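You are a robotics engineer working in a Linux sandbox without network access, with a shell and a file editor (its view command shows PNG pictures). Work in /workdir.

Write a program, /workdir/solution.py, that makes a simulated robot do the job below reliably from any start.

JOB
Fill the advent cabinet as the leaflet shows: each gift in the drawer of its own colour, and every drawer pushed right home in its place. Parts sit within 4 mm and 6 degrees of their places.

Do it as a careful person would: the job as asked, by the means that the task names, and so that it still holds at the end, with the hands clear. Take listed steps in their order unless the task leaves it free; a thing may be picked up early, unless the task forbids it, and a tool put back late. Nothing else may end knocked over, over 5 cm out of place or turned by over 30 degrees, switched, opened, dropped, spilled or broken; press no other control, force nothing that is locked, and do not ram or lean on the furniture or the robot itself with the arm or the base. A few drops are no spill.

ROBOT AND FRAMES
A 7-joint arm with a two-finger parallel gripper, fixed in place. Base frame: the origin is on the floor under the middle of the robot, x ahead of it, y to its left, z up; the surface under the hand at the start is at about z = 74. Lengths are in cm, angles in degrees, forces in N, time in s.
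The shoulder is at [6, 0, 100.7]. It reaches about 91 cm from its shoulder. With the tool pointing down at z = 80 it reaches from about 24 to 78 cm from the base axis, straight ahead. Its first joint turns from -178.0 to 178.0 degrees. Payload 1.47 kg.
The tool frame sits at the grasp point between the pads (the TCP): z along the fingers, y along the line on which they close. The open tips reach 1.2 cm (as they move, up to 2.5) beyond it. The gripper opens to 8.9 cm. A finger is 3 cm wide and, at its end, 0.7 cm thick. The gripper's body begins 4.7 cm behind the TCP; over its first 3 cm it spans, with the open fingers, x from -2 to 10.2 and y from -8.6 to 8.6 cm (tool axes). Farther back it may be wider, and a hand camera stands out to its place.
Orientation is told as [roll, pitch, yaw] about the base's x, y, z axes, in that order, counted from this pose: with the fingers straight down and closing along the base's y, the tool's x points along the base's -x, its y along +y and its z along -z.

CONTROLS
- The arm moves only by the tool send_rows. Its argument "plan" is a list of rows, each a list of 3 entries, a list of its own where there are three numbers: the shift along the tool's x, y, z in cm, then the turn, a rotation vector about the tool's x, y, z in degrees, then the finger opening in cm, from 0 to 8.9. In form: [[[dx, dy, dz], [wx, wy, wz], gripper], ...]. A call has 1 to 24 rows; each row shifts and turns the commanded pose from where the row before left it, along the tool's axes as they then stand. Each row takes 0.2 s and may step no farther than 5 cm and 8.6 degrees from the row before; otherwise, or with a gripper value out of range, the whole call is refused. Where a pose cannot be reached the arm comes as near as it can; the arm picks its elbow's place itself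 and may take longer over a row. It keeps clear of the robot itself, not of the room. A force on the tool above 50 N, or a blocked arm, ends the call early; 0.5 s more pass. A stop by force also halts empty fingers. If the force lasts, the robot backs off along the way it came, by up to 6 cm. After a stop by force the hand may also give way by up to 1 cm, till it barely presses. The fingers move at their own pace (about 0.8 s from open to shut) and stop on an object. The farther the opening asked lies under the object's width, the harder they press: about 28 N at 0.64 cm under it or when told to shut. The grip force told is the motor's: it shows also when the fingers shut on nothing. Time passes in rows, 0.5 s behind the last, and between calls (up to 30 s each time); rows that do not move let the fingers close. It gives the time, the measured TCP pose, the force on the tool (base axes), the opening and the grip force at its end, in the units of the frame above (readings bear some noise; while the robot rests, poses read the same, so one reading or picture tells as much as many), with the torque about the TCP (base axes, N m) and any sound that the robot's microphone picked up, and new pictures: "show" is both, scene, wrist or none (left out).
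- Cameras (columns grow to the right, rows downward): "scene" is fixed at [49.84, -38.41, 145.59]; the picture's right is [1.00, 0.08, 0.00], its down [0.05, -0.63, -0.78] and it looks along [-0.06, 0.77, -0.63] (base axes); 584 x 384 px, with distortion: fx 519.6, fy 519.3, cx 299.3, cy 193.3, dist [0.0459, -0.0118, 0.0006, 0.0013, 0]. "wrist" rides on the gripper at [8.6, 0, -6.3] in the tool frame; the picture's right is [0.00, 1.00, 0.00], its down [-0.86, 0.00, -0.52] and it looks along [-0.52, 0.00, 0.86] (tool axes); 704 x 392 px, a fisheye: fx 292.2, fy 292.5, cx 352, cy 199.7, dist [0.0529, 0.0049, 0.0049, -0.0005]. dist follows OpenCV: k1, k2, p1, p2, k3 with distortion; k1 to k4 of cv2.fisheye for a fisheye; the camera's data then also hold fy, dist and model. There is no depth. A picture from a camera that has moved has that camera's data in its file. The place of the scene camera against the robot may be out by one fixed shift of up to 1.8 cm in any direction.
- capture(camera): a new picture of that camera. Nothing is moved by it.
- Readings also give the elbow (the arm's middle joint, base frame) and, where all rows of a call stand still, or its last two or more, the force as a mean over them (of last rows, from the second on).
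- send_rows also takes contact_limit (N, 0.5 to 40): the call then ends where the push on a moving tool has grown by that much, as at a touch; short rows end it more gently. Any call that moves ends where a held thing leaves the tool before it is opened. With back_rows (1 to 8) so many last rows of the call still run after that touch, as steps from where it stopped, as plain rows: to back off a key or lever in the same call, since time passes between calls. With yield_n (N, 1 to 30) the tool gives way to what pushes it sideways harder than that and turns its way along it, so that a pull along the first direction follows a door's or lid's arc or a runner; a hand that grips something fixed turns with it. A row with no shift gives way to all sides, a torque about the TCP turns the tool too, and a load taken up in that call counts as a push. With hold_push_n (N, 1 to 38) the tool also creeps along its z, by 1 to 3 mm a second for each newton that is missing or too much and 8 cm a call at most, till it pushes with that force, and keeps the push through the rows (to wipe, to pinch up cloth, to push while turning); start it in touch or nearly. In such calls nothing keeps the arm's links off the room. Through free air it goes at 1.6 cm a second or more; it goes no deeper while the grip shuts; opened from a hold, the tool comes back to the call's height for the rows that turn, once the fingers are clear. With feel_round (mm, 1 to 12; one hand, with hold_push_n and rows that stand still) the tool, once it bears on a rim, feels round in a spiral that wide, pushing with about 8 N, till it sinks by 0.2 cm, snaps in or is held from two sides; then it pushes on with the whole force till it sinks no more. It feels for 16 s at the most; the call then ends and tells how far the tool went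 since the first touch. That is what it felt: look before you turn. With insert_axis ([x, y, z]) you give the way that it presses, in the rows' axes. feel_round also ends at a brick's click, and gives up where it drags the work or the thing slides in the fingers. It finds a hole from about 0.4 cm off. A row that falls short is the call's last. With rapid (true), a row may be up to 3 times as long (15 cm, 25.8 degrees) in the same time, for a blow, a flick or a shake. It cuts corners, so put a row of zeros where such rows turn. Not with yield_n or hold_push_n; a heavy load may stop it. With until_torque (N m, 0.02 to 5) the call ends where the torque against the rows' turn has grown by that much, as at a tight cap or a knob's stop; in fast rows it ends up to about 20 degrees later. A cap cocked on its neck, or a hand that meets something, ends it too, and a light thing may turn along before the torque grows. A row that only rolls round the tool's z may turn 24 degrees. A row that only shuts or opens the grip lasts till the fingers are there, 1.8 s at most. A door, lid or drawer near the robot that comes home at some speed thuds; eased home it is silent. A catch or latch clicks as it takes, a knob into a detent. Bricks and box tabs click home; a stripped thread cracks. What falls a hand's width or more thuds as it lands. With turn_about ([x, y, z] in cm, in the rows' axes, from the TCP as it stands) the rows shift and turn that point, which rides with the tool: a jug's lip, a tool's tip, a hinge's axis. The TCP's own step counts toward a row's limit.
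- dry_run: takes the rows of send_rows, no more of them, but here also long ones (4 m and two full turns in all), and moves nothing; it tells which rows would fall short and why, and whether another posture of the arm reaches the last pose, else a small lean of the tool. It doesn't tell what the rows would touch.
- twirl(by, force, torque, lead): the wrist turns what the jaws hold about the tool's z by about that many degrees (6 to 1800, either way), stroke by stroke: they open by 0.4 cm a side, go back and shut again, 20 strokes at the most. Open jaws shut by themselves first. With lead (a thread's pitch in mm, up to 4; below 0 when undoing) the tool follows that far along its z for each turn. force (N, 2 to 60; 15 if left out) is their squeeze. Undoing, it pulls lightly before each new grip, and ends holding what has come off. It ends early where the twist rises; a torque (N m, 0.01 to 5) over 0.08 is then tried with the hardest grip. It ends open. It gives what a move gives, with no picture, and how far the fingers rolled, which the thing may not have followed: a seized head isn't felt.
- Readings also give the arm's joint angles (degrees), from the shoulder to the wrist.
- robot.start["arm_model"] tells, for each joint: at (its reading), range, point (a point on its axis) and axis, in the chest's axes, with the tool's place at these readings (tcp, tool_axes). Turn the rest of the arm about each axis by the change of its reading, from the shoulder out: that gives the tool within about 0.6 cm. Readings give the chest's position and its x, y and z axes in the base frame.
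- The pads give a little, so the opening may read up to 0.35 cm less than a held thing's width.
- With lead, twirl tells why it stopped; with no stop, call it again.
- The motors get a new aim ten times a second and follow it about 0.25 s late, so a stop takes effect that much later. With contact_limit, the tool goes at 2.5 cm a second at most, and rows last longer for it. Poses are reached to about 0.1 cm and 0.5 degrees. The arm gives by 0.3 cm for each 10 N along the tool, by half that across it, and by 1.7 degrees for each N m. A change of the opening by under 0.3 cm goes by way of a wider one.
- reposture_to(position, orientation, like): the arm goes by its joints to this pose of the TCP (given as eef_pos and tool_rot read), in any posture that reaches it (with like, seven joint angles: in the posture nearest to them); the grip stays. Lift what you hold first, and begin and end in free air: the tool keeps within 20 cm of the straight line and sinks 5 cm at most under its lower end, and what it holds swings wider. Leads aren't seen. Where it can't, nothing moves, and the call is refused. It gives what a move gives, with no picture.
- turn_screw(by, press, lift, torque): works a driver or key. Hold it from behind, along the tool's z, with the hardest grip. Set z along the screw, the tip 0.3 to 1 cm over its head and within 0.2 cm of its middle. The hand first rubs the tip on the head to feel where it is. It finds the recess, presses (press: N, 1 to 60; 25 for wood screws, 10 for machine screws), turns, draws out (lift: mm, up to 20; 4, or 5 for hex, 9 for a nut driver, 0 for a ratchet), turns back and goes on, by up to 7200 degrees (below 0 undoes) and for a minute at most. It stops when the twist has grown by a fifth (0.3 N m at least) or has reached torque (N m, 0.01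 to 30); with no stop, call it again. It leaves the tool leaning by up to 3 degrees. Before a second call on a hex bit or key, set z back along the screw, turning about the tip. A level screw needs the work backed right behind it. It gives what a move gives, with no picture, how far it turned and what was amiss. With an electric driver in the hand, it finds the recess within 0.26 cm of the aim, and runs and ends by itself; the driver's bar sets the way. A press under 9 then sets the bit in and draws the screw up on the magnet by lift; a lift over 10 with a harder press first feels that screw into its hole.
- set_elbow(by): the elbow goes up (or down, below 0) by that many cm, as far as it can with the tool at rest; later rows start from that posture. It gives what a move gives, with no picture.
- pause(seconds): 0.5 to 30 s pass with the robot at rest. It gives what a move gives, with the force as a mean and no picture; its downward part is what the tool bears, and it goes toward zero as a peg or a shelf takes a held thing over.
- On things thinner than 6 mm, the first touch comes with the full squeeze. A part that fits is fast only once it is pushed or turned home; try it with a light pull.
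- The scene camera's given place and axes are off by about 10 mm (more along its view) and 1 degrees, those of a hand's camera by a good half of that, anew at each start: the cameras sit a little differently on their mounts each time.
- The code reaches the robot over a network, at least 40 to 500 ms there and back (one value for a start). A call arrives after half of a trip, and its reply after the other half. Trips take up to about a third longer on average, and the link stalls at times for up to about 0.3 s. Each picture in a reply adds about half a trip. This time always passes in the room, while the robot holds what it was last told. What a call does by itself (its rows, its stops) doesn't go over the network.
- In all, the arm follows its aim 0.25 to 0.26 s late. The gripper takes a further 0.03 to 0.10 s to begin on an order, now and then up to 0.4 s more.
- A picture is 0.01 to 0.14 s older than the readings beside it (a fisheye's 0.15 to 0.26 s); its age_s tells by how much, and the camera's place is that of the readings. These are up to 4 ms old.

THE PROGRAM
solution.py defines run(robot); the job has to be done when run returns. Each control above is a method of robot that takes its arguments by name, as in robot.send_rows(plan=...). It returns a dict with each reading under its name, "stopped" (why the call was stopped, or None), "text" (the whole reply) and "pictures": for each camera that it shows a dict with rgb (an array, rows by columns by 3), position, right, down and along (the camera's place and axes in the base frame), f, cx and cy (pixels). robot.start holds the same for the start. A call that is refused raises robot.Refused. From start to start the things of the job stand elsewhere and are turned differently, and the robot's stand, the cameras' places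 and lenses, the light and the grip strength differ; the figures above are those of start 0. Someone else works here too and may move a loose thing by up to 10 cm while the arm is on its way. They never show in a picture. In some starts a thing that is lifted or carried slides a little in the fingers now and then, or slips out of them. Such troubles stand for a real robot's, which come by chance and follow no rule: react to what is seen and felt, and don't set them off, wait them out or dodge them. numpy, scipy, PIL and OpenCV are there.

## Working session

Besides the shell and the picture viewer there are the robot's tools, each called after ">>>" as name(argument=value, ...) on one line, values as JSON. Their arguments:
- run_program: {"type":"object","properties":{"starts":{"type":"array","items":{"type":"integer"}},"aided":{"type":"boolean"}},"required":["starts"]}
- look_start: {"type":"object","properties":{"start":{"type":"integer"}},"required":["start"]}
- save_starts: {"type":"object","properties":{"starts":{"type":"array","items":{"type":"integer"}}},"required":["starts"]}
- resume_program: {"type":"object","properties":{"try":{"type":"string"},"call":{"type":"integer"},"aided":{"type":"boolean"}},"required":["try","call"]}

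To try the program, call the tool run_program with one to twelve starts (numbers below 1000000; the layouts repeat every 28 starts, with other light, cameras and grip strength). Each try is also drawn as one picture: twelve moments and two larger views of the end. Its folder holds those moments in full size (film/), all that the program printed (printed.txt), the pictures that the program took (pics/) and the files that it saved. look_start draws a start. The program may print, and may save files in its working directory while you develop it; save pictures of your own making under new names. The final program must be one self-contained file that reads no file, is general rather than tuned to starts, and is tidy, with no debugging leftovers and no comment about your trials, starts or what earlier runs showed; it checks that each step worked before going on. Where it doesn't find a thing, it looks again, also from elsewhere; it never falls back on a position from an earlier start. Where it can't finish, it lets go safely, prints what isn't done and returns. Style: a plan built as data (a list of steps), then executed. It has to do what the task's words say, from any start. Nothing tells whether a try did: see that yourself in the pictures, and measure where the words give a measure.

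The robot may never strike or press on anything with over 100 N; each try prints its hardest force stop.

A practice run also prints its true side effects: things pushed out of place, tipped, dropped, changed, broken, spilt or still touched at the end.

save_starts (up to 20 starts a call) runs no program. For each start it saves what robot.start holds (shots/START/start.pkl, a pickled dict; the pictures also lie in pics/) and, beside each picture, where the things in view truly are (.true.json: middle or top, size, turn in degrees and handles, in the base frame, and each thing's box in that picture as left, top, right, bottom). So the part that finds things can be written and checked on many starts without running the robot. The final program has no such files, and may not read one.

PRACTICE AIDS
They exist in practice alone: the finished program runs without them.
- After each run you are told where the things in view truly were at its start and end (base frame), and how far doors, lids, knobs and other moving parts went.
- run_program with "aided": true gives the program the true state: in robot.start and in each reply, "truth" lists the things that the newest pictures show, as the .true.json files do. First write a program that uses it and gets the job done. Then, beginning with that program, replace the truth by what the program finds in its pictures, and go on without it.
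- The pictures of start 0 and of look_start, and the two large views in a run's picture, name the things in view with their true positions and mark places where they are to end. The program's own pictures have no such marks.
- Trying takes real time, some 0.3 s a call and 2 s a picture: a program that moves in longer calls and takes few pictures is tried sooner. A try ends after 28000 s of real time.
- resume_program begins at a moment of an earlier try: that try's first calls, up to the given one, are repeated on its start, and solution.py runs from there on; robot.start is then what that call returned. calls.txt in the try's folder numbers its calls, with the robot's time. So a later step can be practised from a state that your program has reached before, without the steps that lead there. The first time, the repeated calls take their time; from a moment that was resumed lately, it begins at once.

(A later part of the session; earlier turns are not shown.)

```bash
cd /workdir; cat src/e_arm.py src/f_world.py
```

```text
# ---------------------------------------------------------------- the arm

REST_AXES = np.diag([-1.0, 1.0, -1.0])
WRIST_LENGTH, FULL_STRETCH = 24.7, 72.0
MAST = np.array([-10.0, 16.0])   # where the robot's own mast stands
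STRIDE = 3.0


def hand(towards, pitch=0.0):
    """Tool axes with the camera on the side of this heading, and the fingers tipped that way by pitch."""
    return turn(Z, towards) @ turn(Y, -pitch) @ np.diag([1.0, -1.0, -1.0])


class Kinematics:
    """The arm's model. Its plain postures have the elbow about upright and the wrist untwisted."""

    AGILITY = np.array([1, 1, 0.3, 1, 1, 1, 1])

    def __init__(self, start):
        model, chest = start["arm_model"], np.array(start["chest position"])
        self.zero = np.array(model["at"])
        self.points, self.axes = np.array(model["point"]) + chest, unit(np.array(model["axis"]))
        self.tool = pose(np.array(model["tcp"]) + chest, np.array(model["tool_axes"]).T)
        self.shoulder = self.points[0]
        self.low, self.high = (np.array(model["range"]) + [10, -10]).T
        self.low[2:6], self.high[2:5] = (-45, 31, -140, -30), (45, 173, 140)

    def forward(self, joints):
        """The tool's pose, and a point on each joint's axis with its direction."""
        R, t = np.eye(3), np.zeros(3)
        points, axes = np.empty((7, 3)), np.empty((7, 3))
        for i in range(7):
            points[i], axes[i] = R @ self.points[i] + t, R @ self.axes[i]
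            R = R @ turn(self.axes[i], joints[i] - self.zero[i])
            t = points[i] - R @ self.points[i]
        return pose(t, R) @ self.tool, points, axes

    def polar(self, point):
        """The distance and the bearing of a point from the shoulder, seen from above."""
        offset = point[:2] - self.shoulder[:2]
        return np.linalg.norm(offset), heading(offset)

    def cartesian(self, radius, bearing, z):
        return turn(Z, bearing) @ X * radius + [*self.shoulder[:2], z]

    def stretch(self, T):
        """How far the wrist is from the shoulder."""
        return np.linalg.norm(apply(T, (0, 0, -WRIST_LENGTH)) - self.shoulder)

    def solve(self, T, seed):
        """The posture near the seed that reaches a pose with room to spare, or None."""
        joints = np.array(seed, float)
        joints[2] /= 2
        for _ in range(25):
            now, points, axes = self.forward(joints)
            turn_left = 0.5 * np.cross(now[:3, :3].T, T[:3, :3].T).sum(0)
            error = np.r_[(T[:3, 3] - now[:3, 3]) / 30, turn_left]
            if np.abs(error).max() < 1e-3:
                fits = (joints >= self.low).all() and (joints <= self.high).all() and apart(now, T)[1] < 1
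                from_mast = np.linalg.norm(np.linspace(points[3], points[5], 6)[:, :2] - MAST, axis=1)
                return joints if fits and (from_mast > np.linspace(8.5, 12, 6)).all() else None
            J = np.vstack([np.cross(axes, now[:3, 3] - points).T / 30, axes.T]) * self.AGILITY
            step = self.AGILITY * (J.T @ np.linalg.solve(J @ J.T + 1e-4 * np.eye(6), error))
            joints += np.degrees(step) * min(1, 0.6 / np.abs(step).max())
        return None

    def posture(self, T):
        """A posture for a pose, or None."""
        if self.stretch(T) > FULL_STRETCH:
            return None
        radius, bearing = self.polar(apply(T, (0, 0, -WRIST_LENGTH)))
        shoulder, elbow = np.interp(radius, [20, 50, 72], [-30, 20, 65]), np.interp(radius, [20, 50, 72], [155, 105, 45])
        bend = turn(Y, shoulder + elbow).T @ turn(Z, bearing).T @ T[:3, 2]
        flexion = angle_between(bend, Z)
        roll, spin = np.clip(heading(bend), -100, 100) * min(1, flexion / 25), self.parameters(T)[5]
        return self.solve(T, [bearing, shoulder, 0, elbow, roll, max(10, flexion), -spin - roll / 2])

    def track(self, poses):
        """The postures along a way, or None if the arm can't follow it."""
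        postures = [self.posture(poses[0])]
        for T in poses[1:]:
            if postures[-1] is None:
                break
            postures.append(self.solve(T, postures[-1]))
        return None if postures[-1] is None else postures

    def parameters(self, T):
        """A tool pose as the arm sees it: radius, bearing, height, two angles of lean, and the hand's spin."""
        radius, bearing = self.polar(T[:3, 3])
        R = turn(Z, bearing).T @ T[:3, :3]
        lean = align(-Z, R[:, 2])
        return np.array([radius, bearing, T[2, 3], *rotvec(lean)[:2], heading(lean.T @ R[:, 0])])

    def from_parameters(self, radius, bearing, z, roll, pitch, spin):
        return pose(self.cartesian(radius, bearing, z), turn(Z, bearing) @ from_rotvec((roll, pitch, 0)) @ hand(spin))

    def raised(self, T, height):
        """The pose brought to a height; far out, the hand leans outward as much as the arm's length needs."""
        T = shifted(T, Z * (height - T[2, 3]))
        outward = turn(Z, self.polar(T[:3, 3])[1]) @ -Y
        options = [pose(T[:3, 3], turn(outward, lean) @ T[:3, :3]) for lean in range(0, 41, 5)]
        return next((P for P in options if self.stretch(P) < FULL_STRETCH - 0.3), T)

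    def arc(self, A, B, level):
        """Poses on the way from A (left out) to B that goes round the robot and never winds the wrist up.

        The hand's lean keeps to the arm, or with level it spins along with the hand, so that a load doesn't tip.
        """
        a, b = self.parameters(A), self.parameters(B)
        length = np.linalg.norm([b[0] - a[0], np.radians(b[1] - a[1]) * max(a[0], b[0]), b[2] - a[2]])
        angle = abs(b[1] + b[5] - a[1] - a[5]) + np.linalg.norm((b - a)[3:5]) * (0.3 if level else 1)
        way = np.linspace(a, b, int(max(length / STRIDE, angle / 7.5)) + 2)
        if level:
            leans = np.linspace(*[turn(Z, -p[5])[:2, :2] @ p[3:5] for p in (a, b)], len(way))
            way[:, 3:5] = [turn(Z, p[5])[:2, :2] @ lean for p, lean in zip(way, leans)]
        return [self.from_parameters(*p) for p in way[1:]]


def between(A, B, share):
    return pose(A[:3, 3] + (B[:3, 3] - A[:3, 3]) * share, A[:3, :3] @ from_rotvec(rotvec(A[:3, :3].T @ B[:3, :3]) * share))


def line(A, B, step=STRIDE, swing=8.4):
    """Poses on the straight way from A (left out) to B, at most step cm and swing degrees apart."""
    distance, angle = apart(A, B)
    n = int(max(distance / step, angle / swing)) + 1
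    return [between(A, B, k / n) for k in range(1, n + 1)]


class Arm:
    """Sends moves to the robot and keeps its last readings."""

    def __init__(self, robot):
        self.robot, self.grip = robot, WIDE_OPEN
        self.note(robot.start)

    def note(self, reading):
        turned = Rotation.from_euler("xyz", reading["tool_rot"], degrees=True).as_matrix()
        self.reading, self.opening, self.joints = reading, reading["opening"], np.array(reading["joint angles"])
        self.pose = pose(reading["eef_pos"], turned @ REST_AXES)

    def send(self, rows, **options):
        """Gives True if all rows ran."""
        for first in range(0, len(rows), 24):
            self.note(self.robot.send_rows(plan=rows[first:first + 24], **options))
            if self.reading["stopped"] or any(key.startswith("out of reach") for key in self.reading):
                return False
        return True

    def rest(self, rows=1, **options):
        return self.send([[[0, 0, 0], [0, 0, 0], self.grip]] * rows, **options)

        self.grip = float(np.clip(opening, 0, WIDE_OPEN))
        self.rest(2)

    def follow(self, poses, pace=4.0, swing=8.4, **options):
        """Go through the poses, at most pace cm and swing degrees in a row."""
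        rows, now = [], self.pose
        for target in poses:
            for T in line(now, target, pace, swing):
                step = inverse(now) @ T
                rows.append([step[:3, 3].tolist(), rotvec(step[:3, :3]).tolist(), self.grip])
                now = T
        return self.send(rows, **options)

    def settle(self, T, within):
        """Take out an error that is left at a pose."""
        distance, angle = apart(self.pose, T)
        if distance > within or angle > 8 * within:
            self.follow([T], 0.5)

    def reposture(self, T, joints):
        """Go to a pose by the joints. Gives False if the robot won't."""
        angles = Rotation.from_matrix(T[:3, :3] @ REST_AXES).as_euler("xyz", degrees=True)
        try:
            self.note(self.robot.reposture_to(position=T[:3, 3].tolist(), orientation=angles.tolist(), like=joints.tolist()))
        except self.robot.Refused:
            return False
        return True

# ---------------------------------------------------------------- what is where

class World:
    """The things on the table, as far as the pictures have shown them. A thing without a pose is missing."""

    def __init__(self, arm):
        self.arm, self.camera = arm, Camera()
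        self.table = Thing("table", TABLE, T=pose(Z * TABLE_Z))
        self.board, self.leaflet = Thing("board", BOARD), Thing("leaflet", LEAFLET)
        self.cabinet = Thing("cabinet", CABINET)
        self.drawers = {c: Thing(f"{c} drawer", DRAWER, c) for c, _, _, _ in LEAFLET_STEPS}
        self.gifts = {c: Thing(f"{c} gift", shape, c) for c, shape, _, _ in LEAFLET_STEPS}
        self.parts = [*self.drawers.values(), *self.gifts.values()]
        self.things = [self.board, self.cabinet, self.leaflet, *self.parts]

    def known(self):
        """The things found, but for the board that lies under them."""
        return [t for t in self.things[1:] if t.pose is not None]

    def besides(self, thing):
        """The things found, but for this one and what it holds."""
        return [t for t in self.known() if t is not thing and t.holder is not thing and not t.is_packed]

    def missing(self):
        return [t for t in self.things if t.offset is None]

    def loose(self):
        return [t for t in self.parts if t.holder is None and t.pose is not None]

    def picture(self):
        self.arm.rest(show="wrist")
        return View(self.arm.reading["pictures"]["wrist"], self.camera, self.arm.pose, self.arm.opening)

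    def calibrate(self, things, views, reaches):
        """Learn the camera's place from things that are known to stand flat."""
        fit(things, views, self.known(), reaches, [FLAT] * len(things), self.camera)
        for view in views:
            view.mask_fingers()

    def find(self, thing, views):
        """Search the views for a thing; it gets a pose only if they show it well."""
        others = self.besides(thing)
        if thing is self.board:
            poses = likely_poses(BOARD, views, [], TABLE_Z, range(0, 180, 3), 1)
            score, T = best_fit(thing, poses, views, [], FLAT)
            found = score > 0.25
        elif thing is self.leaflet:
            facing = heading(self.board.place) - 90 + np.arange(-60, 61, 3)
            poses = likely_poses(LEAFLET, views, [t for t in others if t is self.cabinet], TABLE_Z, facing, 3)
            score, T = best_fit(thing, poses, views, others, FLAT)
            found = score > 0.4
        elif thing is self.cabinet:
            poses = likely_poses(CABINET, views, [], BOARD_Z, range(0, 360, 3), 2)
            poses += [T @ pose(Y * (PLINTH[1] - 2 * PLINTH_LIP), turn(Z, 180)) for T in poses]
            score, T = best_fit(thing, poses, views, others, ANY_WAY)
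            found = score > 0.68
        else:
            place, fill = find_blob(thing, views, others)
            places = [place] if fill > (0.4 if thing.shape is DRAWER else 0.08) else []
            if thing.pose is not None and not (places and np.linalg.norm(place - thing.place[:2]) < 0.5):
                places.append(thing.place)
            return any(self.identify(thing, place, views) for place in places)
        thing.pose = T if found else None
        return found

    def identify(self, part, place, views):
        """Work out how a loose part lies near a place."""
        others = self.besides(part)
        guess = part.at(pose((*place[:2], BOARD_Z + 1)))
        views = sorted(views, key=lambda v: np.linalg.norm(v.eye - guess.place) / (overlap(guess, [v], others).seen + 1e-3))[:4]
        score, T = find_rest(part, place, views, others, self.board)
        if score < 0.4 or overlap(part.at(T), views, others).seen < 0.5:
            return False
        part.put(orient_drawer(part.at(T), views, others, part.pose) if part.shape is DRAWER else T)
        return True

    def review(self, view):
        """Search a view for the parts that it doesn't show as expected; those that aren't in it are missing."""
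        for part in self.loose():
            if np.linalg.norm(part.place - view.eye) < 45 and not part.is_base_up:
                cover, _, _, seen = overlap(part, [view], self.besides(part))
                if seen > 0.8 and cover < (0.5 if part.shape is DRAWER else 0.25):
                    if not self.find(part, [view]) and cover < 0.15:
                        part.lose()

    def follow_cabinet(self, view):
        """Correct the cabinet's place from a near view; it is missing if the view doesn't show it there."""
        cabinet = self.cabinet
        fit([cabinet], [view], self.known(), [14, 8, 5, 3, 3], [FLAT])
        if edge_support(cabinet, [view], self.known(), tolerance=2) < 0.55:
            cabinet.lose()

    def follow_load(self, load, view):
        """Find how a held part sits in the fingers. Gives how far it has slid, and by what angle it has turned."""
        before, closing = load.pose, self.arm.pose[:3, 1]
        ray = unit(load.place - view.eye)
        twists = [[*closing, 0, 0, 0], [*np.cross(closing, ray), 0, 0, 0]]
        if load.shape is DRAWER:
            twists += [[*ray, 0, 0, 0], [0, 0, 0, *closing]]
        fit([load], [view], self.besides(load), [16, 10], [np.transpose(twists[:2])])
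        fit([load], [view], self.besides(load), [8, 5, 3, 3], [np.transpose(twists)])
        if apart(load.pose, before)[1] < 6:
            # Seen from above, so small a turn can't be told from rounded edges.
            load.pose = pose(load.place, before[:3, :3])
            fit([load], [view], self.besides(load), [4, 3], [np.transpose(twists[:3])])
        return np.linalg.norm(np.cross(load.place - before[:3, 3], closing)), apart(load.pose, before)[1]

    def follow_gift(self, colour, view):
        """Find a gift in its drawer. Gives False if the view doesn't show it there."""
        gift, drawer = self.gifts[colour], self.drawers[colour]
        T, score = find_seat(gift, drawer, view)
        if score > 0.65:
            gift.put(drawer.pose @ T, drawer)
        return score > 0.65

    def follow_drawer(self, drawer, view):
        """Find how far out of its cell a drawer stands. Gives False if the view doesn't show it there."""
        along = np.r_[self.cabinet.pose[:3, 1], 0, 0, 0][:, None]
        fit([drawer], [view], self.besides(drawer), [14, 8, 4, 3], [along])
        return overlap(drawer, [view], self.besides(drawer)).cover > 0.5
```

```bash
cd /workdir; cat src/g_planner.py
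```

```text
# ---------------------------------------------------------------- planning grips and ways

HOVER = 7.0            # the hand looks at a thing from this far over its grip
LIFT = 1.8             # a thing is lifted this far, and higher only where its way needs it
FRONT_PITCH = 30.0     # the hand's lean while it works at the cabinet's front
LOOK_GAP = 3.5         # a held drawer waits this far before its cell while the camera takes aim
SLIDE_IN = 3.6         # how far a drawer is slid into its cell before it is let go
GIFT_BITE = 0.7        # how much of a gift the fingertips cover to put it in
TIPS_IN_DRAWER = 0.6   # fingers that hold a gift fit this far into a drawer
GIFT_BACK = 0.12       # a gift is put this far behind the middle, since it lags as its drawer is pushed home

# The space that parts are kept out of where the cabinet is to stand.
CABINET_ROOM = Shape([box(both(15), (-2, 16), (0, 12))], 2.0)

Grip = namedtuple("Grip", "pose width opening")
Move = namedtuple("Move", "grip target")

# Grips on a loose part: the hand's pitch, and how far the fingertips' middle is off the part's along z and x.
BITES = [(0, 0.3, 0), (15, 0.3, 0.4), (-15, 0.3, -0.4), (30, 0.3, 0.8), (0, -0.25, 0), (-30, 0.3, -0.8),
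         (45, 0.3, 1.1), (60, -0.35, 0.2), (-30, -0.2, 0.7)]


def above(T, height=None):
    """The pose over a grip from which the hand looks and comes down; the gable's grip is high already."""
    height = height or (HOVER if T[2, 3] < BOARD_Z + 12 else HOVER - 2)
    back = Z - T[:3, 2]
    return shifted(T, back * height / back[2])


def grips_at(tips, R, width):
    """A grip with the middle of the fingertips at a place, for a roomy and for a narrow approach."""
    T = pose(tips - R[:, 2] * tip_reach(width), R)
    return [Grip(T, width, round(width + room, 1)) for room in (1.7, 0.9)]


def width_along(shape, axis):
    return np.ptp(shape.painted_corners @ axis)


def loose_grips(part):
    """Grips on a part however it lies, in its own frame."""
    up = part.pose[2, :3]
    axes = [X, Y, Z]
    if part.shape in (REEL, POT):
        first = heading(up) + 90
        axes = [turn(Z, first + a) @ X for a in range(0, 180, 30)] + [Z]
    grips = []
    for y in [sign * axis for axis in axes for sign in (1, -1) if abs(axis @ up) < 0.55]:
        z = unit(y * (y @ up) - up)
        for pitch, deep, aside in BITES:
            R = np.array([np.cross(y, z), y, z]).T @ turn(Y, pitch)
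            over_knob = part.shape is DRAWER and y[1] != 0
            tips = Z * 0.4 if over_knob else R @ (aside, 0, deep)
            grips += grips_at(tips, R, width_along(part.shape, y))
    return grips


def grips_for(grips, up):
    """Those grips with which a part can be set down with this axis up."""
    return [g for g in grips for x, y, z in [up @ g.pose[:3, :3]] if -0.52 < x < 0.88 and abs(y) < 0.55 and z < 0]


def top_grips(gift):
    """Grips on the very top of an upright gift, across that side which goes along the drawer."""
    step = {PARCEL: 180, CUBE: 90}.get(gift.shape, 30)
    tips = Z * (gift.shape.high[2] - GIFT_BITE)
    return [g for a in range(0, 360, step) for g in grips_at(tips, hand(a), width_along(gift.shape, hand(a)[:, 1]))]


def front_grips():
    """Grips on the front of a drawer's sides, which leave the rest free to go into a cell."""
    R = hand(90, FRONT_PITCH)
    w, d, h = DRAWER_SIZE
    corner = R[:, 0] * FINGER_HALF_WIDTH
    return grips_at(np.array([0, d / 2 - SLIDE_IN - 0.25 - corner[1], 0.4 - h / 2 + corner[2]]), R, w)


def gable_grips():
    tips = np.array([0, BODY_DEPTH - GABLE_THICKNESS / 2, GABLE_TOP - 3.6])
    return [Grip(pose(tips - hand(a, p)[:, 2] * tip_reach(0.4), hand(a, p)), GABLE_THICKNESS, 3.0)
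            for p in (0, 15, 30) for a in (0, 180)]


def drop_poses():
    """The hand's poses, in a drawer's frame, at which it lets a gift go."""
    return [pose(Z * (DRAWER_SIZE[2] / 2 - TIPS_IN_DRAWER + tip_reach(2.5)), hand(a)) for a in (0, 180)]


def touch_grips(gift):
    """Shut fingers on the top of a gift that stands in the middle of a drawer, in the drawer's frame."""
    top = seat(gift)[2, 3] + gift.shape.high[2]
    return [Grip(pose(Z * (top + tip_reach(0)), hand(a)), 0, 0) for a in range(0, 360, 90)]


def push_pose(short):
    """The hand's pose, in the frame of a drawer that is home, with the fingers so far short of its front."""
    R = hand(90, FRONT_PITCH)
    return pose(np.array([0, -DRAWER_SIZE[1] / 2 - short, 0.2]) - R @ (FINGER_HALF_WIDTH, 0, tip_reach(2.1)), R)


def before_cell(distance):
    """A drawer's pose, in the frame of its home, with its back so far before the cabinet's front."""
    return pose((0, -DRAWER_SIZE[1] - HOME_DEPTH - distance, 0.12))


def anywhere(*_):
    return True


class Planner:
    """Finds grips, spots and ways that the arm can reach without touching anything."""

    def __init__(self, kinematics, world):
        self.kinematics, self.world = kinematics, world
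        self.failures = []

    def obstacles(self, but=()):
        return [t for t in self.world.known()
                if t not in but and t.holder not in but and t.holder is not self.world.arm and not t.is_packed]

    def touched(self, bodies, obstacles, margin):
        """The obstacles that one of the bodies comes too near to."""
        return [t for t in obstacles if any(is_near(b, t, margin + 1.2 * (t.shape is LEAFLET)) for b in bodies)]

    def hand_at(self, T, opening):
        return Thing("hand", hand_shape(round(opening, 1)), T=T)

    def is_clear(self, T, opening, obstacles, margin=0.3):
        body = self.hand_at(T, opening)
        floors = [t for t in (self.world.table, self.world.board) if t.pose is not None]
        return not self.touched([body], floors, 0.15) and not any(self.touched([body], [t], margin) for t in obstacles)

    def can_descend(self, T, grip, obstacles):
        """Whether the hand can come down to a pose from above, and close or open there."""
        way = [T] + line(T, above(T), 2.4)
        margin = 0.15 + (grip.opening - grip.width) / 5
        if not (self.is_clear(T, grip.width, [], margin) and all(self.is_clear(P, grip.opening, obstacles, margin) for P in way)
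                and self.is_clear(way[-1], grip.opening, obstacles, 1.0)):
            return False
        postures = self.kinematics.track([way[-1], T])
        return postures is not None and all(joints[5] > 6 for joints in postures)

    def strain(self, T):
        """How awkward a pose is for the arm."""
        radius, _, _, roll, pitch, spin = self.kinematics.parameters(T)
        bearing = self.kinematics.polar(apply(T, (0, 0, -WRIST_LENGTH)))[1]
        return (np.hypot(roll, pitch) / 12 + (spin / 110) ** 4 + (max(0, abs(radius - 53) - 8) / 7) ** 2
                + max(0, bearing - 92) / 4)

    def failures_at(self, T):
        """How often things have gone wrong with the hand bound for about this pose."""
        return sum(np.allclose(T[:3, 3], F[:3, 3], atol=1) and apart(T, F)[1] < 20 for F in self.failures)

    def usable_grips(self, thing, grips, obstacles=None):
        """Those of the grips with which the hand can take a thing: the best first, those that have failed last."""
        obstacles = self.obstacles([thing]) if obstacles is None else obstacles
        now = self.kinematics.parameters(self.world.arm.pose)[5]

        def cost(grip):
            T = thing.pose @ grip.pose
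            return (self.strain(T) + abs(self.kinematics.parameters(T)[5] - now) / 150 + 3 * self.failures_at(T)
                    + 3 * (grip.opening - grip.width < 1.2) + 2 * (grip.width > 5) + abs(T[2, 1]) * 3)

        return (g for g in sorted(grips, key=cost) if self.can_descend(thing.pose @ g.pose, g, obstacles))

    def has_grip(self, thing, grips, obstacles=None):
        return next(self.usable_grips(thing, grips, obstacles), None) is not None

    def is_flat(self, part):
        """Whether a part stands level, well on the board or well beside it."""
        margins = board_margin(self.world.board, apply(part.pose, part.shape.painted_corners))
        return part.tilt < 1 and (margins.min() > -0.45 * part.shape.radius or margins.max() < -0.4)

    def is_ready(self, part, obstacles):
        """Whether a gift can be picked, or a drawer be filled and picked, right where it stands."""
        if not self.is_flat(part):
            return False
        if part.shape is not DRAWER:
            return self.has_grip(part, top_grips(part), obstacles)
        drops = [Grip(T, 2.5, 3.4) for T in drop_poses()]
        return (self.has_grip(part, front_grips()[:1], obstacles) and self.has_grip(part, drops, obstacles)
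                and not self.touched([part], obstacles, 1.0))

    def spots(self, part, up, obstacles):
        """Free poses on the board for a part with one of its axes up, the handiest first."""
        board, shape = self.world.board, part.shape
        half = np.array(BOARD_SIZE[:2]) / 2 - shape.radius - 0.5
        places = apply(board.pose, [(x, y, 0) for x in np.linspace(*both(half[0]), 23) for y in np.linspace(*both(half[1]), 10)])
        room = np.min([t.shape.hull.distance(apply(inverse(t.pose), places + Z * 2)) - 3 * (t.shape.radius > 10)
                       for t in obstacles], axis=0) - shape.high[1]
        radius, bearing = np.transpose([self.kinematics.polar(p) for p in places])
        cost = (np.linalg.norm(places - part.place, axis=1) / 15 + (np.maximum(0, np.abs(radius - 53) - 4) / 5) ** 2
                + np.maximum(0, 5 - room) * 0.7 + np.maximum(0, bearing - 80) / 8)
        for failure in self.failures:
            cost += 1.5 * (np.linalg.norm((places - failure[:3, 3])[:, :2], axis=1) < 5)
        for i in [i for i in np.argsort(cost) if room[i] > 1.2][:45]:
            facing = self.kinematics.polar(places[i])[1] - 90
            for yaw in (0, 40, -40, 80, -80, 120, -120, 180):
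                yield standing(shape, places[i], turn(Z, facing + yaw) @ align(up, Z), BOARD_Z)

    def move_to_spot(self, part, up, accept, keep_clear=(), held_by=None):
        """A grip and a free spot, with this axis of the part up, that accept(part there, obstacles) agrees to."""
        obstacles = self.obstacles([part])
        grips = [held_by] if held_by else list(itertools.islice(self.usable_grips(part, grips_for(loose_grips(part), up)), 6))
        for target in self.spots(part, up, obstacles + list(keep_clear)) if grips else ():
            there = part.at(target)
            if self.touched([there], obstacles + list(keep_clear), 1.2) or not accept(there, obstacles):
                continue
            for grip in grips:
                T = target @ grip.pose
                if abs(self.kinematics.parameters(T)[5]) < 155 and self.can_descend(T, grip, obstacles):
                    return Move(grip, target)
        return None

    def relocation(self, part, keep_clear=()):
        """A move that makes a part ready, or brings it nearer to that. A toppled one is turned a quarter at a time."""
        axis = upward_axis(part)

        def can_be_righted(there, obstacles):
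            return self.has_grip(there, grips_for(loose_grips(there), Z), obstacles)

        if axis[2] > 0:
            aims = [(Z, self.is_ready), (Z, anywhere)]
        elif axis[2] < 0:
            aims = [(side, can_be_righted) for side in (Y, X, -Y, -X)]
        else:
            aims = [(Z, self.is_ready), (axis, can_be_righted)]
        aims.append((part.pose[2, :3], anywhere))
        return next(filter(None, (self.move_to_spot(part, *aim, keep_clear) for aim in aims)), None)

    def in_the_way(self, part):
        """The fewest things that must go for the hand to take a part, and the hand where it would grip."""
        fixed = [t for t in self.obstacles([part]) if t.shape in (CABINET, LEAFLET)]
        for standing_by in (fixed, [t for t in fixed if t.shape is LEAFLET]):
            options = []
            for grip in itertools.islice(self.usable_grips(part, loose_grips(part), standing_by), 20):
                T = part.pose @ grip.pose
                hands = [self.hand_at(P, grip.opening) for P in (T, shifted(T, Z * 3.5), above(T))]
                options.append((self.touched(hands, self.obstacles([part]), 0.6), hands))
            options = [(things, hands) for things, hands in options if things]
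            if options:
                return min(options, key=lambda o: len(o[0]))
        return [], []

    def lane(self, cabinet, home):
        """The hand's poses as it brings a drawer down before a cell, slides it in and pushes it home."""
        grip = front_grips()[0].pose
        way = [cabinet @ home @ before_cell(d) @ grip for d in (LOOK_GAP, 0.5, -SLIDE_IN)]
        return [shifted(way[0], Z * 4), *way, cabinet @ home @ push_pose(0)]

    def is_workable(self, T):
        """Whether a cabinet at this pose stands flat on the board with all of its cells in easy reach."""
        plinth = apply(T, CABINET.solids[0].corners)
        lanes = [self.lane(T, cell(column, row)) for column in (0, 3) for row in (0, 1)]
        leaflet = [t for t in self.obstacles() if t.shape is LEAFLET]
        return (board_margin(self.world.board, plinth).min() > -0.5 and angle_between(T[:3, 2], Z) < 1.5
                and abs(self.kinematics.parameters(lanes[0][1])[5] + self.kinematics.parameters(lanes[3][1])[5]) < 110
                and all(self.kinematics.track(way) and self.is_clear(way[-1], 6, leaflet) for way in lanes))

    def shut_in(self, cabinet):
        """The loose parts that a cabinet keeps the hand from."""
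        leaflet = [t for t in self.obstacles() if t.shape is LEAFLET]
        return [part for part in self.touched([cabinet], self.world.loose(), 9)
                if not self.has_grip(part, loose_grips(part), [cabinet, *leaflet])
                and self.has_grip(part, loose_grips(part), leaflet)]

    def cabinet_move(self, stuck=(), held_by=None):
        """A move that makes the cabinet workable, and the few parts that must go first; none of them is stuck."""
        cabinet, board = self.world.cabinet, self.world.board.pose
        if board[:2, 1] @ (board[:2, 3] - self.kinematics.shoulder[:2]) < 0:
            board = board @ pose(R=turn(Z, 180))
        fixed = [t for t in self.obstacles([cabinet]) if t.shape is LEAFLET]
        grips = [held_by] if held_by else list(self.usable_grips(cabinet, gable_grips(), fixed))
        options = []
        for x, y in itertools.product(range(-18, 19, 3), (6.5, 4, 1.5)):
            there = cabinet.at(board @ pose((x, y, BOARD_SIZE[2])))
            crowd = self.touched([there], self.world.loose(), 2.0)
            if not self.touched([there], fixed, 1.5) and not set(crowd) & set(stuck):
                options.append((len(crowd) + abs(x) / 9 + (6.5 - y) / 4, there, crowd))
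        for _, there, crowd in sorted(options, key=lambda o: o[0]):
            grip = next((g for g in grips if self.can_descend(there.pose @ g.pose, g, fixed)), None)
            if grip and self.is_workable(there.pose):
                crowd += [part for part in self.shut_in(there) if part not in crowd]
                if not set(crowd) & set(stuck):
                    return Move(grip, there.pose), crowd
        return None, []

    def route(self, goal, opening, load=None):
        """The lowest free way to a pose, as legs: straight up, across, and up or down. None if there is none."""
        start, obstacles = self.world.arm.pose, self.obstacles([load] if load else [])
        level = load is not None and load.shape in (DRAWER, CABINET)
        lowest = start[2, 3] if load else max(start[2, 3], goal[2, 3])
        for height in lowest + np.r_[0:8:1.5, 9:max(10, 112 - lowest):3]:
            A, B = (self.kinematics.raised(T, height) for T in (start, goal))
            legs = [line(start, A), self.kinematics.arc(A, B, level), line(B, goal)]
            way = [T for leg in legs for T in leg if apart(T, start)[0] + apart(T, start)[1] / 5 > 0.8] or [goal]
            if all(self.is_passable(T, opening, load, obstacles, start, goal) for T in way):
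                postures = self.kinematics.track(way)
                if postures and all(self.forearm_is_clear(q) for q in postures[::2]):
                    return legs
        return None

    def is_passable(self, T, opening, load, obstacles, start, goal):
        """Whether the hand and its load have room at a pose of a way; less will do near its ends."""
        aside = min(np.linalg.norm((T - E)[:2, 3]) + apart(T, E)[1] / 5 for E in (start, goal))
        margin = min(1.2, 0.1 + 0.4 * aside)
        if load and self.touched([load.at(T @ load.offset)], [*obstacles, self.world.board], margin):
            return False
        return self.is_clear(T, opening, obstacles, margin)

    def forearm_is_clear(self, joints):
        points = np.linspace(*self.kinematics.forward(joints)[1][[3, 5]], 8)
        return all(t.shape.hull.distance(apply(inverse(t.pose), points)).min() > 6.5
                   for t in self.obstacles() if t.shape in (CABINET, LEAFLET))
```

```bash
cd /workdir; sed -n 1,330p src/h_job.py
```

```text
# ---------------------------------------------------------------- handling things

# Where the hand looks over the table from: radius, bearing, height, pitch and spin.
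LOOKOUTS = [(43, 50, 103, 38, 0), (47, 88, 103, 31, 0), (67, 80, 106, 22, 0), (70, 54, 106, 20, 0),
            (68, 26, 106, 24, 0), (46, 10, 103, 35, 0), (46, 55, 103, 25, -100)]
FURTHER_LOOKOUTS = [(42, -25, 103, 25, 0), (66, -5, 106, 25, 0), (40, 30, 104, 0, 0), (40, 75, 104, 0, 0),
                    (64, 100, 106, 25, 0), (50, 100, 103, 25, 0)]

# Sideways and upward shifts tried, one after the other, where a drawer meets the rim of its cell.
NUDGES = [(0, 0), (0, 0.12), (0, -0.12), (0.15, 0), (-0.15, 0), (0, 0.25), (0, -0.22)]


class Setback(Exception):
    """Something didn't go as planned; the hand is free to move, and the step can be tried again."""


class Handler:
    """Looks for things, picks them up and puts them down."""

    def __init__(self, robot):
        self.arm, self.kinematics = Arm(robot), Kinematics(robot.start)
        self.world = World(self.arm)
        self.planner = Planner(self.kinematics, self.world)
        self.load = self.grip = self.aim = None
        self.given_up = set()

    # ---- moving

    def move(self, poses, pace=4.0, swing=8.4, **options):
        """Follow the poses. Gives False if something stopped the arm; a lost load is a setback."""
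        contents = [gift for gift in self.world.gifts.values() if self.load and gift.holder is self.load]
        if contents:
            pace, swing = min(pace, 1.6), min(swing, 2.6)
        arrived = self.arm.follow(poses, pace, swing, **options)
        if self.load and (self.arm.opening < 0.5 * self.grip.width or "left the tool" in (self.arm.reading["stopped"] or "")):
            lost, self.load = self.load, None
            for thing in (*contents, lost):
                thing.lose()
            self.arm.set_grip(self.grip.opening)
            raise Setback(f"the {lost.name} slipped out of the fingers")
        return arrived

    def way_to(self, goal, opening):
        """A free way to a pose. Fingers that have far to go close before it, or open after it."""
        widths = (self.grip.width,) if self.load else (opening, self.arm.opening)
        return self.planner.route(goal, min(max(widths), min(widths) + 1), self.load)

    def travel(self, goal, opening=None):
        """Go to a pose by a free way; empty fingers take the opening."""
        arm, legs = self.arm, self.way_to(goal, opening)
        if legs is None:
            raise Setback("there is no free way")
        if not self.load and opening < arm.opening - 1:
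            arm.set_grip(opening)
        elif not self.load and opening < arm.opening + 1:
            arm.grip = opening
        # A leg's last pose comes twice, so that the corner isn't cut.
        starts = [arm.pose] + [leg[-1] for leg in legs]
        way = [T for start, leg in zip(starts, legs) if max(apart(start, leg[-1])) > 0.3 for T in (*leg, leg[-1])]
        arrived = self.move(way[:-1])
        if not arrived:
            reached = np.argmin([apart(T, arm.pose)[0] + apart(T, arm.pose)[1] / 3 for T in way])
            self.move([starts[0], *way[:reached]][::-1])
        if not self.load:
            if arrived and arm.grip != opening:
                arm.set_grip(opening)
            self.straighten()
        if not arrived:
            raise Setback("the arm was stopped on its way")

    def straighten(self):
        """Bring elbow and wrist back to their plain posture where they have wandered off; higher up if need be."""
        arm, here = self.arm, self.arm.pose
        for T, worth_it in ((here, 30), (shifted(here, Z * max(0, 102 - here[2, 3])), 70)):
            plain = self.kinematics.posture(T)
            if plain is None or plain[5] < 15 or np.abs(plain - arm.joints)[[2, 4]].max() < worth_it:
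                break
            if T is not here:
                self.move([T])
            if all(self.planner.is_clear(self.kinematics.forward(joints)[0], arm.opening, self.planner.obstacles(), 1.5)
                   for joints in np.linspace(arm.joints, plain, 9)[1:-1]) and arm.reposture(T, plain):
                break
        if apart(arm.pose, here)[0] > 1:
            self.move([here])

    def feel_down(self, T, limit=4.0):
        """Come down to a pose, the last of it slowly. Gives how far over it something stopped the hand."""
        self.move(line(self.arm.pose, above(T, 0.8), 0.5) + line(above(T, 0.8), T, 0.17), contact_limit=limit)
        return self.arm.pose[2, 3] - T[2, 3]

    # ---- looking

    def look(self):
        """Take a picture and bring the world up to date with it; a part that has gone from sight is a setback."""
        view = self.world.picture()
        missing = self.world.missing()
        self.world.review(view)
        for thing in self.world.missing():
            if thing not in missing:
                raise Setback(f"the {thing.name} is no longer where it was")
            if thing.colour:
                self.world.find(thing, [view])
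        return view

    def lookout(self, radius, bearing, z, pitch, spin):
        return pose(self.kinematics.cartesian(radius, bearing, z), hand(bearing + spin, pitch))

    def views_from(self, lookouts):
        """Pictures from those of the lookouts that the hand can get to."""
        for goal in itertools.starmap(self.lookout, lookouts):
            if self.way_to(goal, WIDE_OPEN):
                self.travel(goal, WIDE_OPEN)
                yield self.world.picture()

    def travel_to_one_of(self, goals, opening):
        self.travel(next((goal for goal in goals if self.way_to(goal, opening)), goals[0]), opening)

    def lookouts_over(self, place):
        radius, bearing = self.kinematics.polar(place)
        return [(np.clip(radius - 6, 42, 66), bearing, 99, 25, 0), (np.clip(radius, 44, 68), bearing - 12, 102, 10, 40)]

    def survey(self):
        """Look over the whole table, learn the camera's place and find all things."""
        world, first = self.world, self.lookout(*LOOKOUTS[0])
        if not self.way_to(first, WIDE_OPEN) or abs(self.arm.joints[6]) > 150:
            self.arm.reposture(first, self.kinematics.posture(first))
        views = list(self.views_from(LOOKOUTS))
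        if not world.find(world.board, views):
            views += self.views_from(FURTHER_LOOKOUTS)
            if not world.find(world.board, views):
                raise Setback("the board isn't to be seen")
        world.calibrate([world.board], views, [10, 7, 4, 3])
        for thing in world.missing():
            world.find(thing, views)
        level = [d for d in world.drawers.values() if d.pose is not None and self.planner.is_flat(d)]
        world.calibrate([world.board, *level], views, [4, 3, 3])
        if world.cabinet.pose is not None:
            fit([world.cabinet], views, world.known(), [4, 3, 3])
        self.search()

    def search(self):
        """Look for what is missing: first round the place where it was lost, then from all the lookouts."""
        world = self.world
        wanted = [t for t in world.missing() if t not in self.given_up]
        near = [at for t in wanted[:2] if t.lost_at is not None for at in self.lookouts_over(t.lost_at)[::-1]]
        views = []
        for view in self.views_from(near + LOOKOUTS + FURTHER_LOOKOUTS if wanted else []):
            views.append(view)
            world.review(view)
            for thing in world.missing():
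                if thing.colour or len(views) > 1:
                    any(world.find(thing, some) for some in (views, [view])[:len(views)])
            if set(world.missing()) <= self.given_up:
                return
        self.given_up.update(world.missing())

    def locate(self, thing):
        """Make sure that a thing's place is known, by a new search if need be."""
        if thing.pose is None:
            self.given_up.discard(thing)
            self.search()
        if thing.pose is None:
            raise Setback(f"the {thing.name} isn't to be seen")

    def inspect(self, thing):
        """Look closely at the thing under the hand; from two sides where one view may mislead."""
        views = [self.look()]
        if thing is self.world.cabinet:
            self.world.follow_cabinet(views[0])
        else:
            at_edge = abs(board_margin(self.world.board, thing.place)) < thing.shape.high[1] + 0.3
            if at_edge or thing.is_base_up or not is_level(thing):
                here = self.arm.pose
                asides = [shifted(here @ pose(by), Z * 2) for by in ((0, 6.5, 0), (0, -6.5, 0), (-5, 0, 0))]
                self.travel_to_one_of(asides + [here], self.arm.grip)
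                views.append(self.look())
            if not self.world.find(thing, views):
                thing.lose()
        if thing.pose is None:
            raise Setback(f"the {thing.name} is no longer where it was")
        return views[0]

    # ---- gripping

    def reach_for(self, thing, choose):
        """Bring the hand over a thing and look at it, till the move that choose() gives can start from there."""
        move = choose()
        for _ in range(4):
            if move is None:
                break
            self.aim = thing.pose @ move.grip.pose
            self.travel(above(self.aim), move.grip.opening)
            place = thing.place
            view = self.inspect(thing)
            move = choose()
            if move and np.linalg.norm(thing.place - place) < 1.5:
                return move, view
        raise Setback(f"the {thing.name} can't be gripped as it lies")

    def pick(self, thing, grip):
        T = self.aim = thing.pose @ grip.pose
        distance, angle = apart(self.arm.pose, above(T))
        if distance > 1 or angle > 6 or abs(grip.opening - self.arm.grip) > 0.05:
            self.travel(above(T), grip.opening)
        else:
            self.move([above(T)])
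        if self.feel_down(T) > 0.35:
            self.move([above(T)], 2)
            raise Setback(f"the fingers met something on their way to the {thing.name}")
        self.arm.settle(T, 0.17)
        self.arm.set_grip(0)
        if not -0.35 < self.arm.opening - grip.width < 0.3 or self.arm.opening < 0.15:
            self.arm.set_grip(max(grip.opening, self.arm.opening + 0.6))
            self.move([above(T)], 2)
            raise Setback(f"the fingers didn't close squarely on the {thing.name}")
        # The pads centre the thing and square it up; along them it stays where it was.
        offset = inverse(self.arm.pose) @ thing.pose
        square = inverse(grip.pose)
        offset[1, 3], offset[:3, :3] = square[1, 3], align(offset[:3, :3] @ grip.pose[:3, 1], Y) @ offset[:3, :3]
        thing.put(self.arm.pose @ offset, self.arm)
        self.load, self.grip, self.aim = thing, grip, None
        self.move([shifted(self.arm.pose, Z * LIFT)], 0.6)

    def let_go(self, opening, holder=None):
        thing, T = self.load, self.load.pose
        self.arm.set_grip(opening)
        thing.put(T, holder)
        self.load = None

    def set_down(self, target, wary=True):
        """Carry the load to a pose on the board and leave it there; if wary, not where it touches down too early."""
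        thing, heavy = self.load, self.load is self.world.cabinet
        T = self.aim = target @ inverse(thing.offset)
        self.travel(above(T, LIFT if heavy else LIFT + 2))
        if self.feel_down(shifted(T, -0.1 * Z), 9.0 if heavy else 3.0) > 1.2 and wary and not heavy:
            self.move([above(T)], 1)
            raise Setback(f"the spot for the {thing.name} is no longer free")
        self.aim = None
        self.let_go(self.grip.opening)
        thing.put(standing(thing.shape, target[:3, 3], levelled(thing.at(target)), BOARD_Z))
        self.move([above(T)], 2)

    def relocate(self, part, keep_clear=(), patience=2):
        """Move a part to a handier spot; whatever keeps the hand from it goes first."""
        if self.planner.relocation(part, keep_clear) is None and patience:
            things, hands = self.planner.in_the_way(part)
            for other in things:
                if other is self.world.cabinet:
                    self.move_cabinet([part])
                elif other.colour and other.holder is None:
                    self.relocate(other, [*keep_clear, *hands], patience - 1)
        move, _ = self.reach_for(part, lambda: self.planner.relocation(part, keep_clear))
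        self.pick(part, move.grip)
        self.set_down(move.target)

    def make_ready(self, part):
        for _ in range(4):
            self.locate(part)
            if self.planner.is_ready(part, self.planner.obstacles([part])):
                return
            self.relocate(part)
        raise Setback(f"the {part.name} won't stand where it can be used")

    def move_cabinet(self, stuck):
        """Lift the cabinet by its gable and stand it on the board, facing the robot and clear of the stuck parts."""
        cabinet = self.world.cabinet
        move, crowd = self.planner.cabinet_move(stuck)
        if move is None:
            raise Setback("there is no spot for the cabinet")
        room = Thing("room", CABINET_ROOM, T=move.target)
        for part in crowd:
            self.relocate(part, [room], 1)
        self.reach_for(cabinet, lambda: move)
        self.pick(cabinet, move.grip)
        self.set_down(move.target)
        self.see_cabinet()

    def see_cabinet(self):
        """Look at the cabinet's front from a little way off."""
        cabinet = self.world.cabinet
        self.travel_to_one_of([cabinet.pose @ pose((0, -back, z), hand(90, pitch))
                               for back, z, pitch in ((9, 19, 45), (8, 19, 30), (6, 20, 15))], WIDE_OPEN)
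        self.world.follow_cabinet(self.look())
        if cabinet.pose is None:
            raise Setback("the cabinet is no longer where it was")

    def put_load_down(self):
        """Leave what is held at a free spot, the same way up."""
        load, planner = self.load, self.planner
        grip = self.grip._replace(pose=inverse(load.offset))
        if load is self.world.cabinet:
            move, _ = planner.cabinet_move(self.world.loose(), grip)
        else:
            move = (planner.move_to_spot(load, upward_axis(load), planner.is_ready, held_by=grip)
                    or planner.move_to_spot(load, upward_axis(load), anywhere, held_by=grip))
        if move is None:
            raise Setback(f"there is no spot for the {load.name}")
        self.set_down(move.target, wary=False)

    def regroup(self):
        """After a setback: put down what is held, look round the hand's place, and find what is missing."""
        world = self.world
        if world.board.pose is None:
            return
        if self.aim is not None:
            self.planner.failures.append(self.aim)
            self.aim = None
        if self.load:
            world.review(world.picture())
            self.put_load_down()
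        for view in self.views_from(self.lookouts_over(self.arm.pose[:3, 3])[:1]):
            world.review(view)
            for part in world.missing():
                if part.colour:
                    world.find(part, [view])
        self.search()

    def withdraw(self):
        """Let go of anything still held, on whatever lies below, and lift the hand clear."""
        if self.load:
            self.load.put(self.load.pose, self.arm)
            self.arm.follow([shifted(self.arm.pose, Z * (TABLE_Z - self.load.bottom))], 0.4, contact_limit=8)
            self.let_go(self.arm.opening + 1)
            self.arm.follow([above(self.arm.pose)], 2)
        self.arm.follow([above(self.arm.pose, max(2, 98 - self.arm.pose[2, 3]))], 0.5, contact_limit=8)


# ---------------------------------------------------------------- the steps of the job

class Job(Handler):
```

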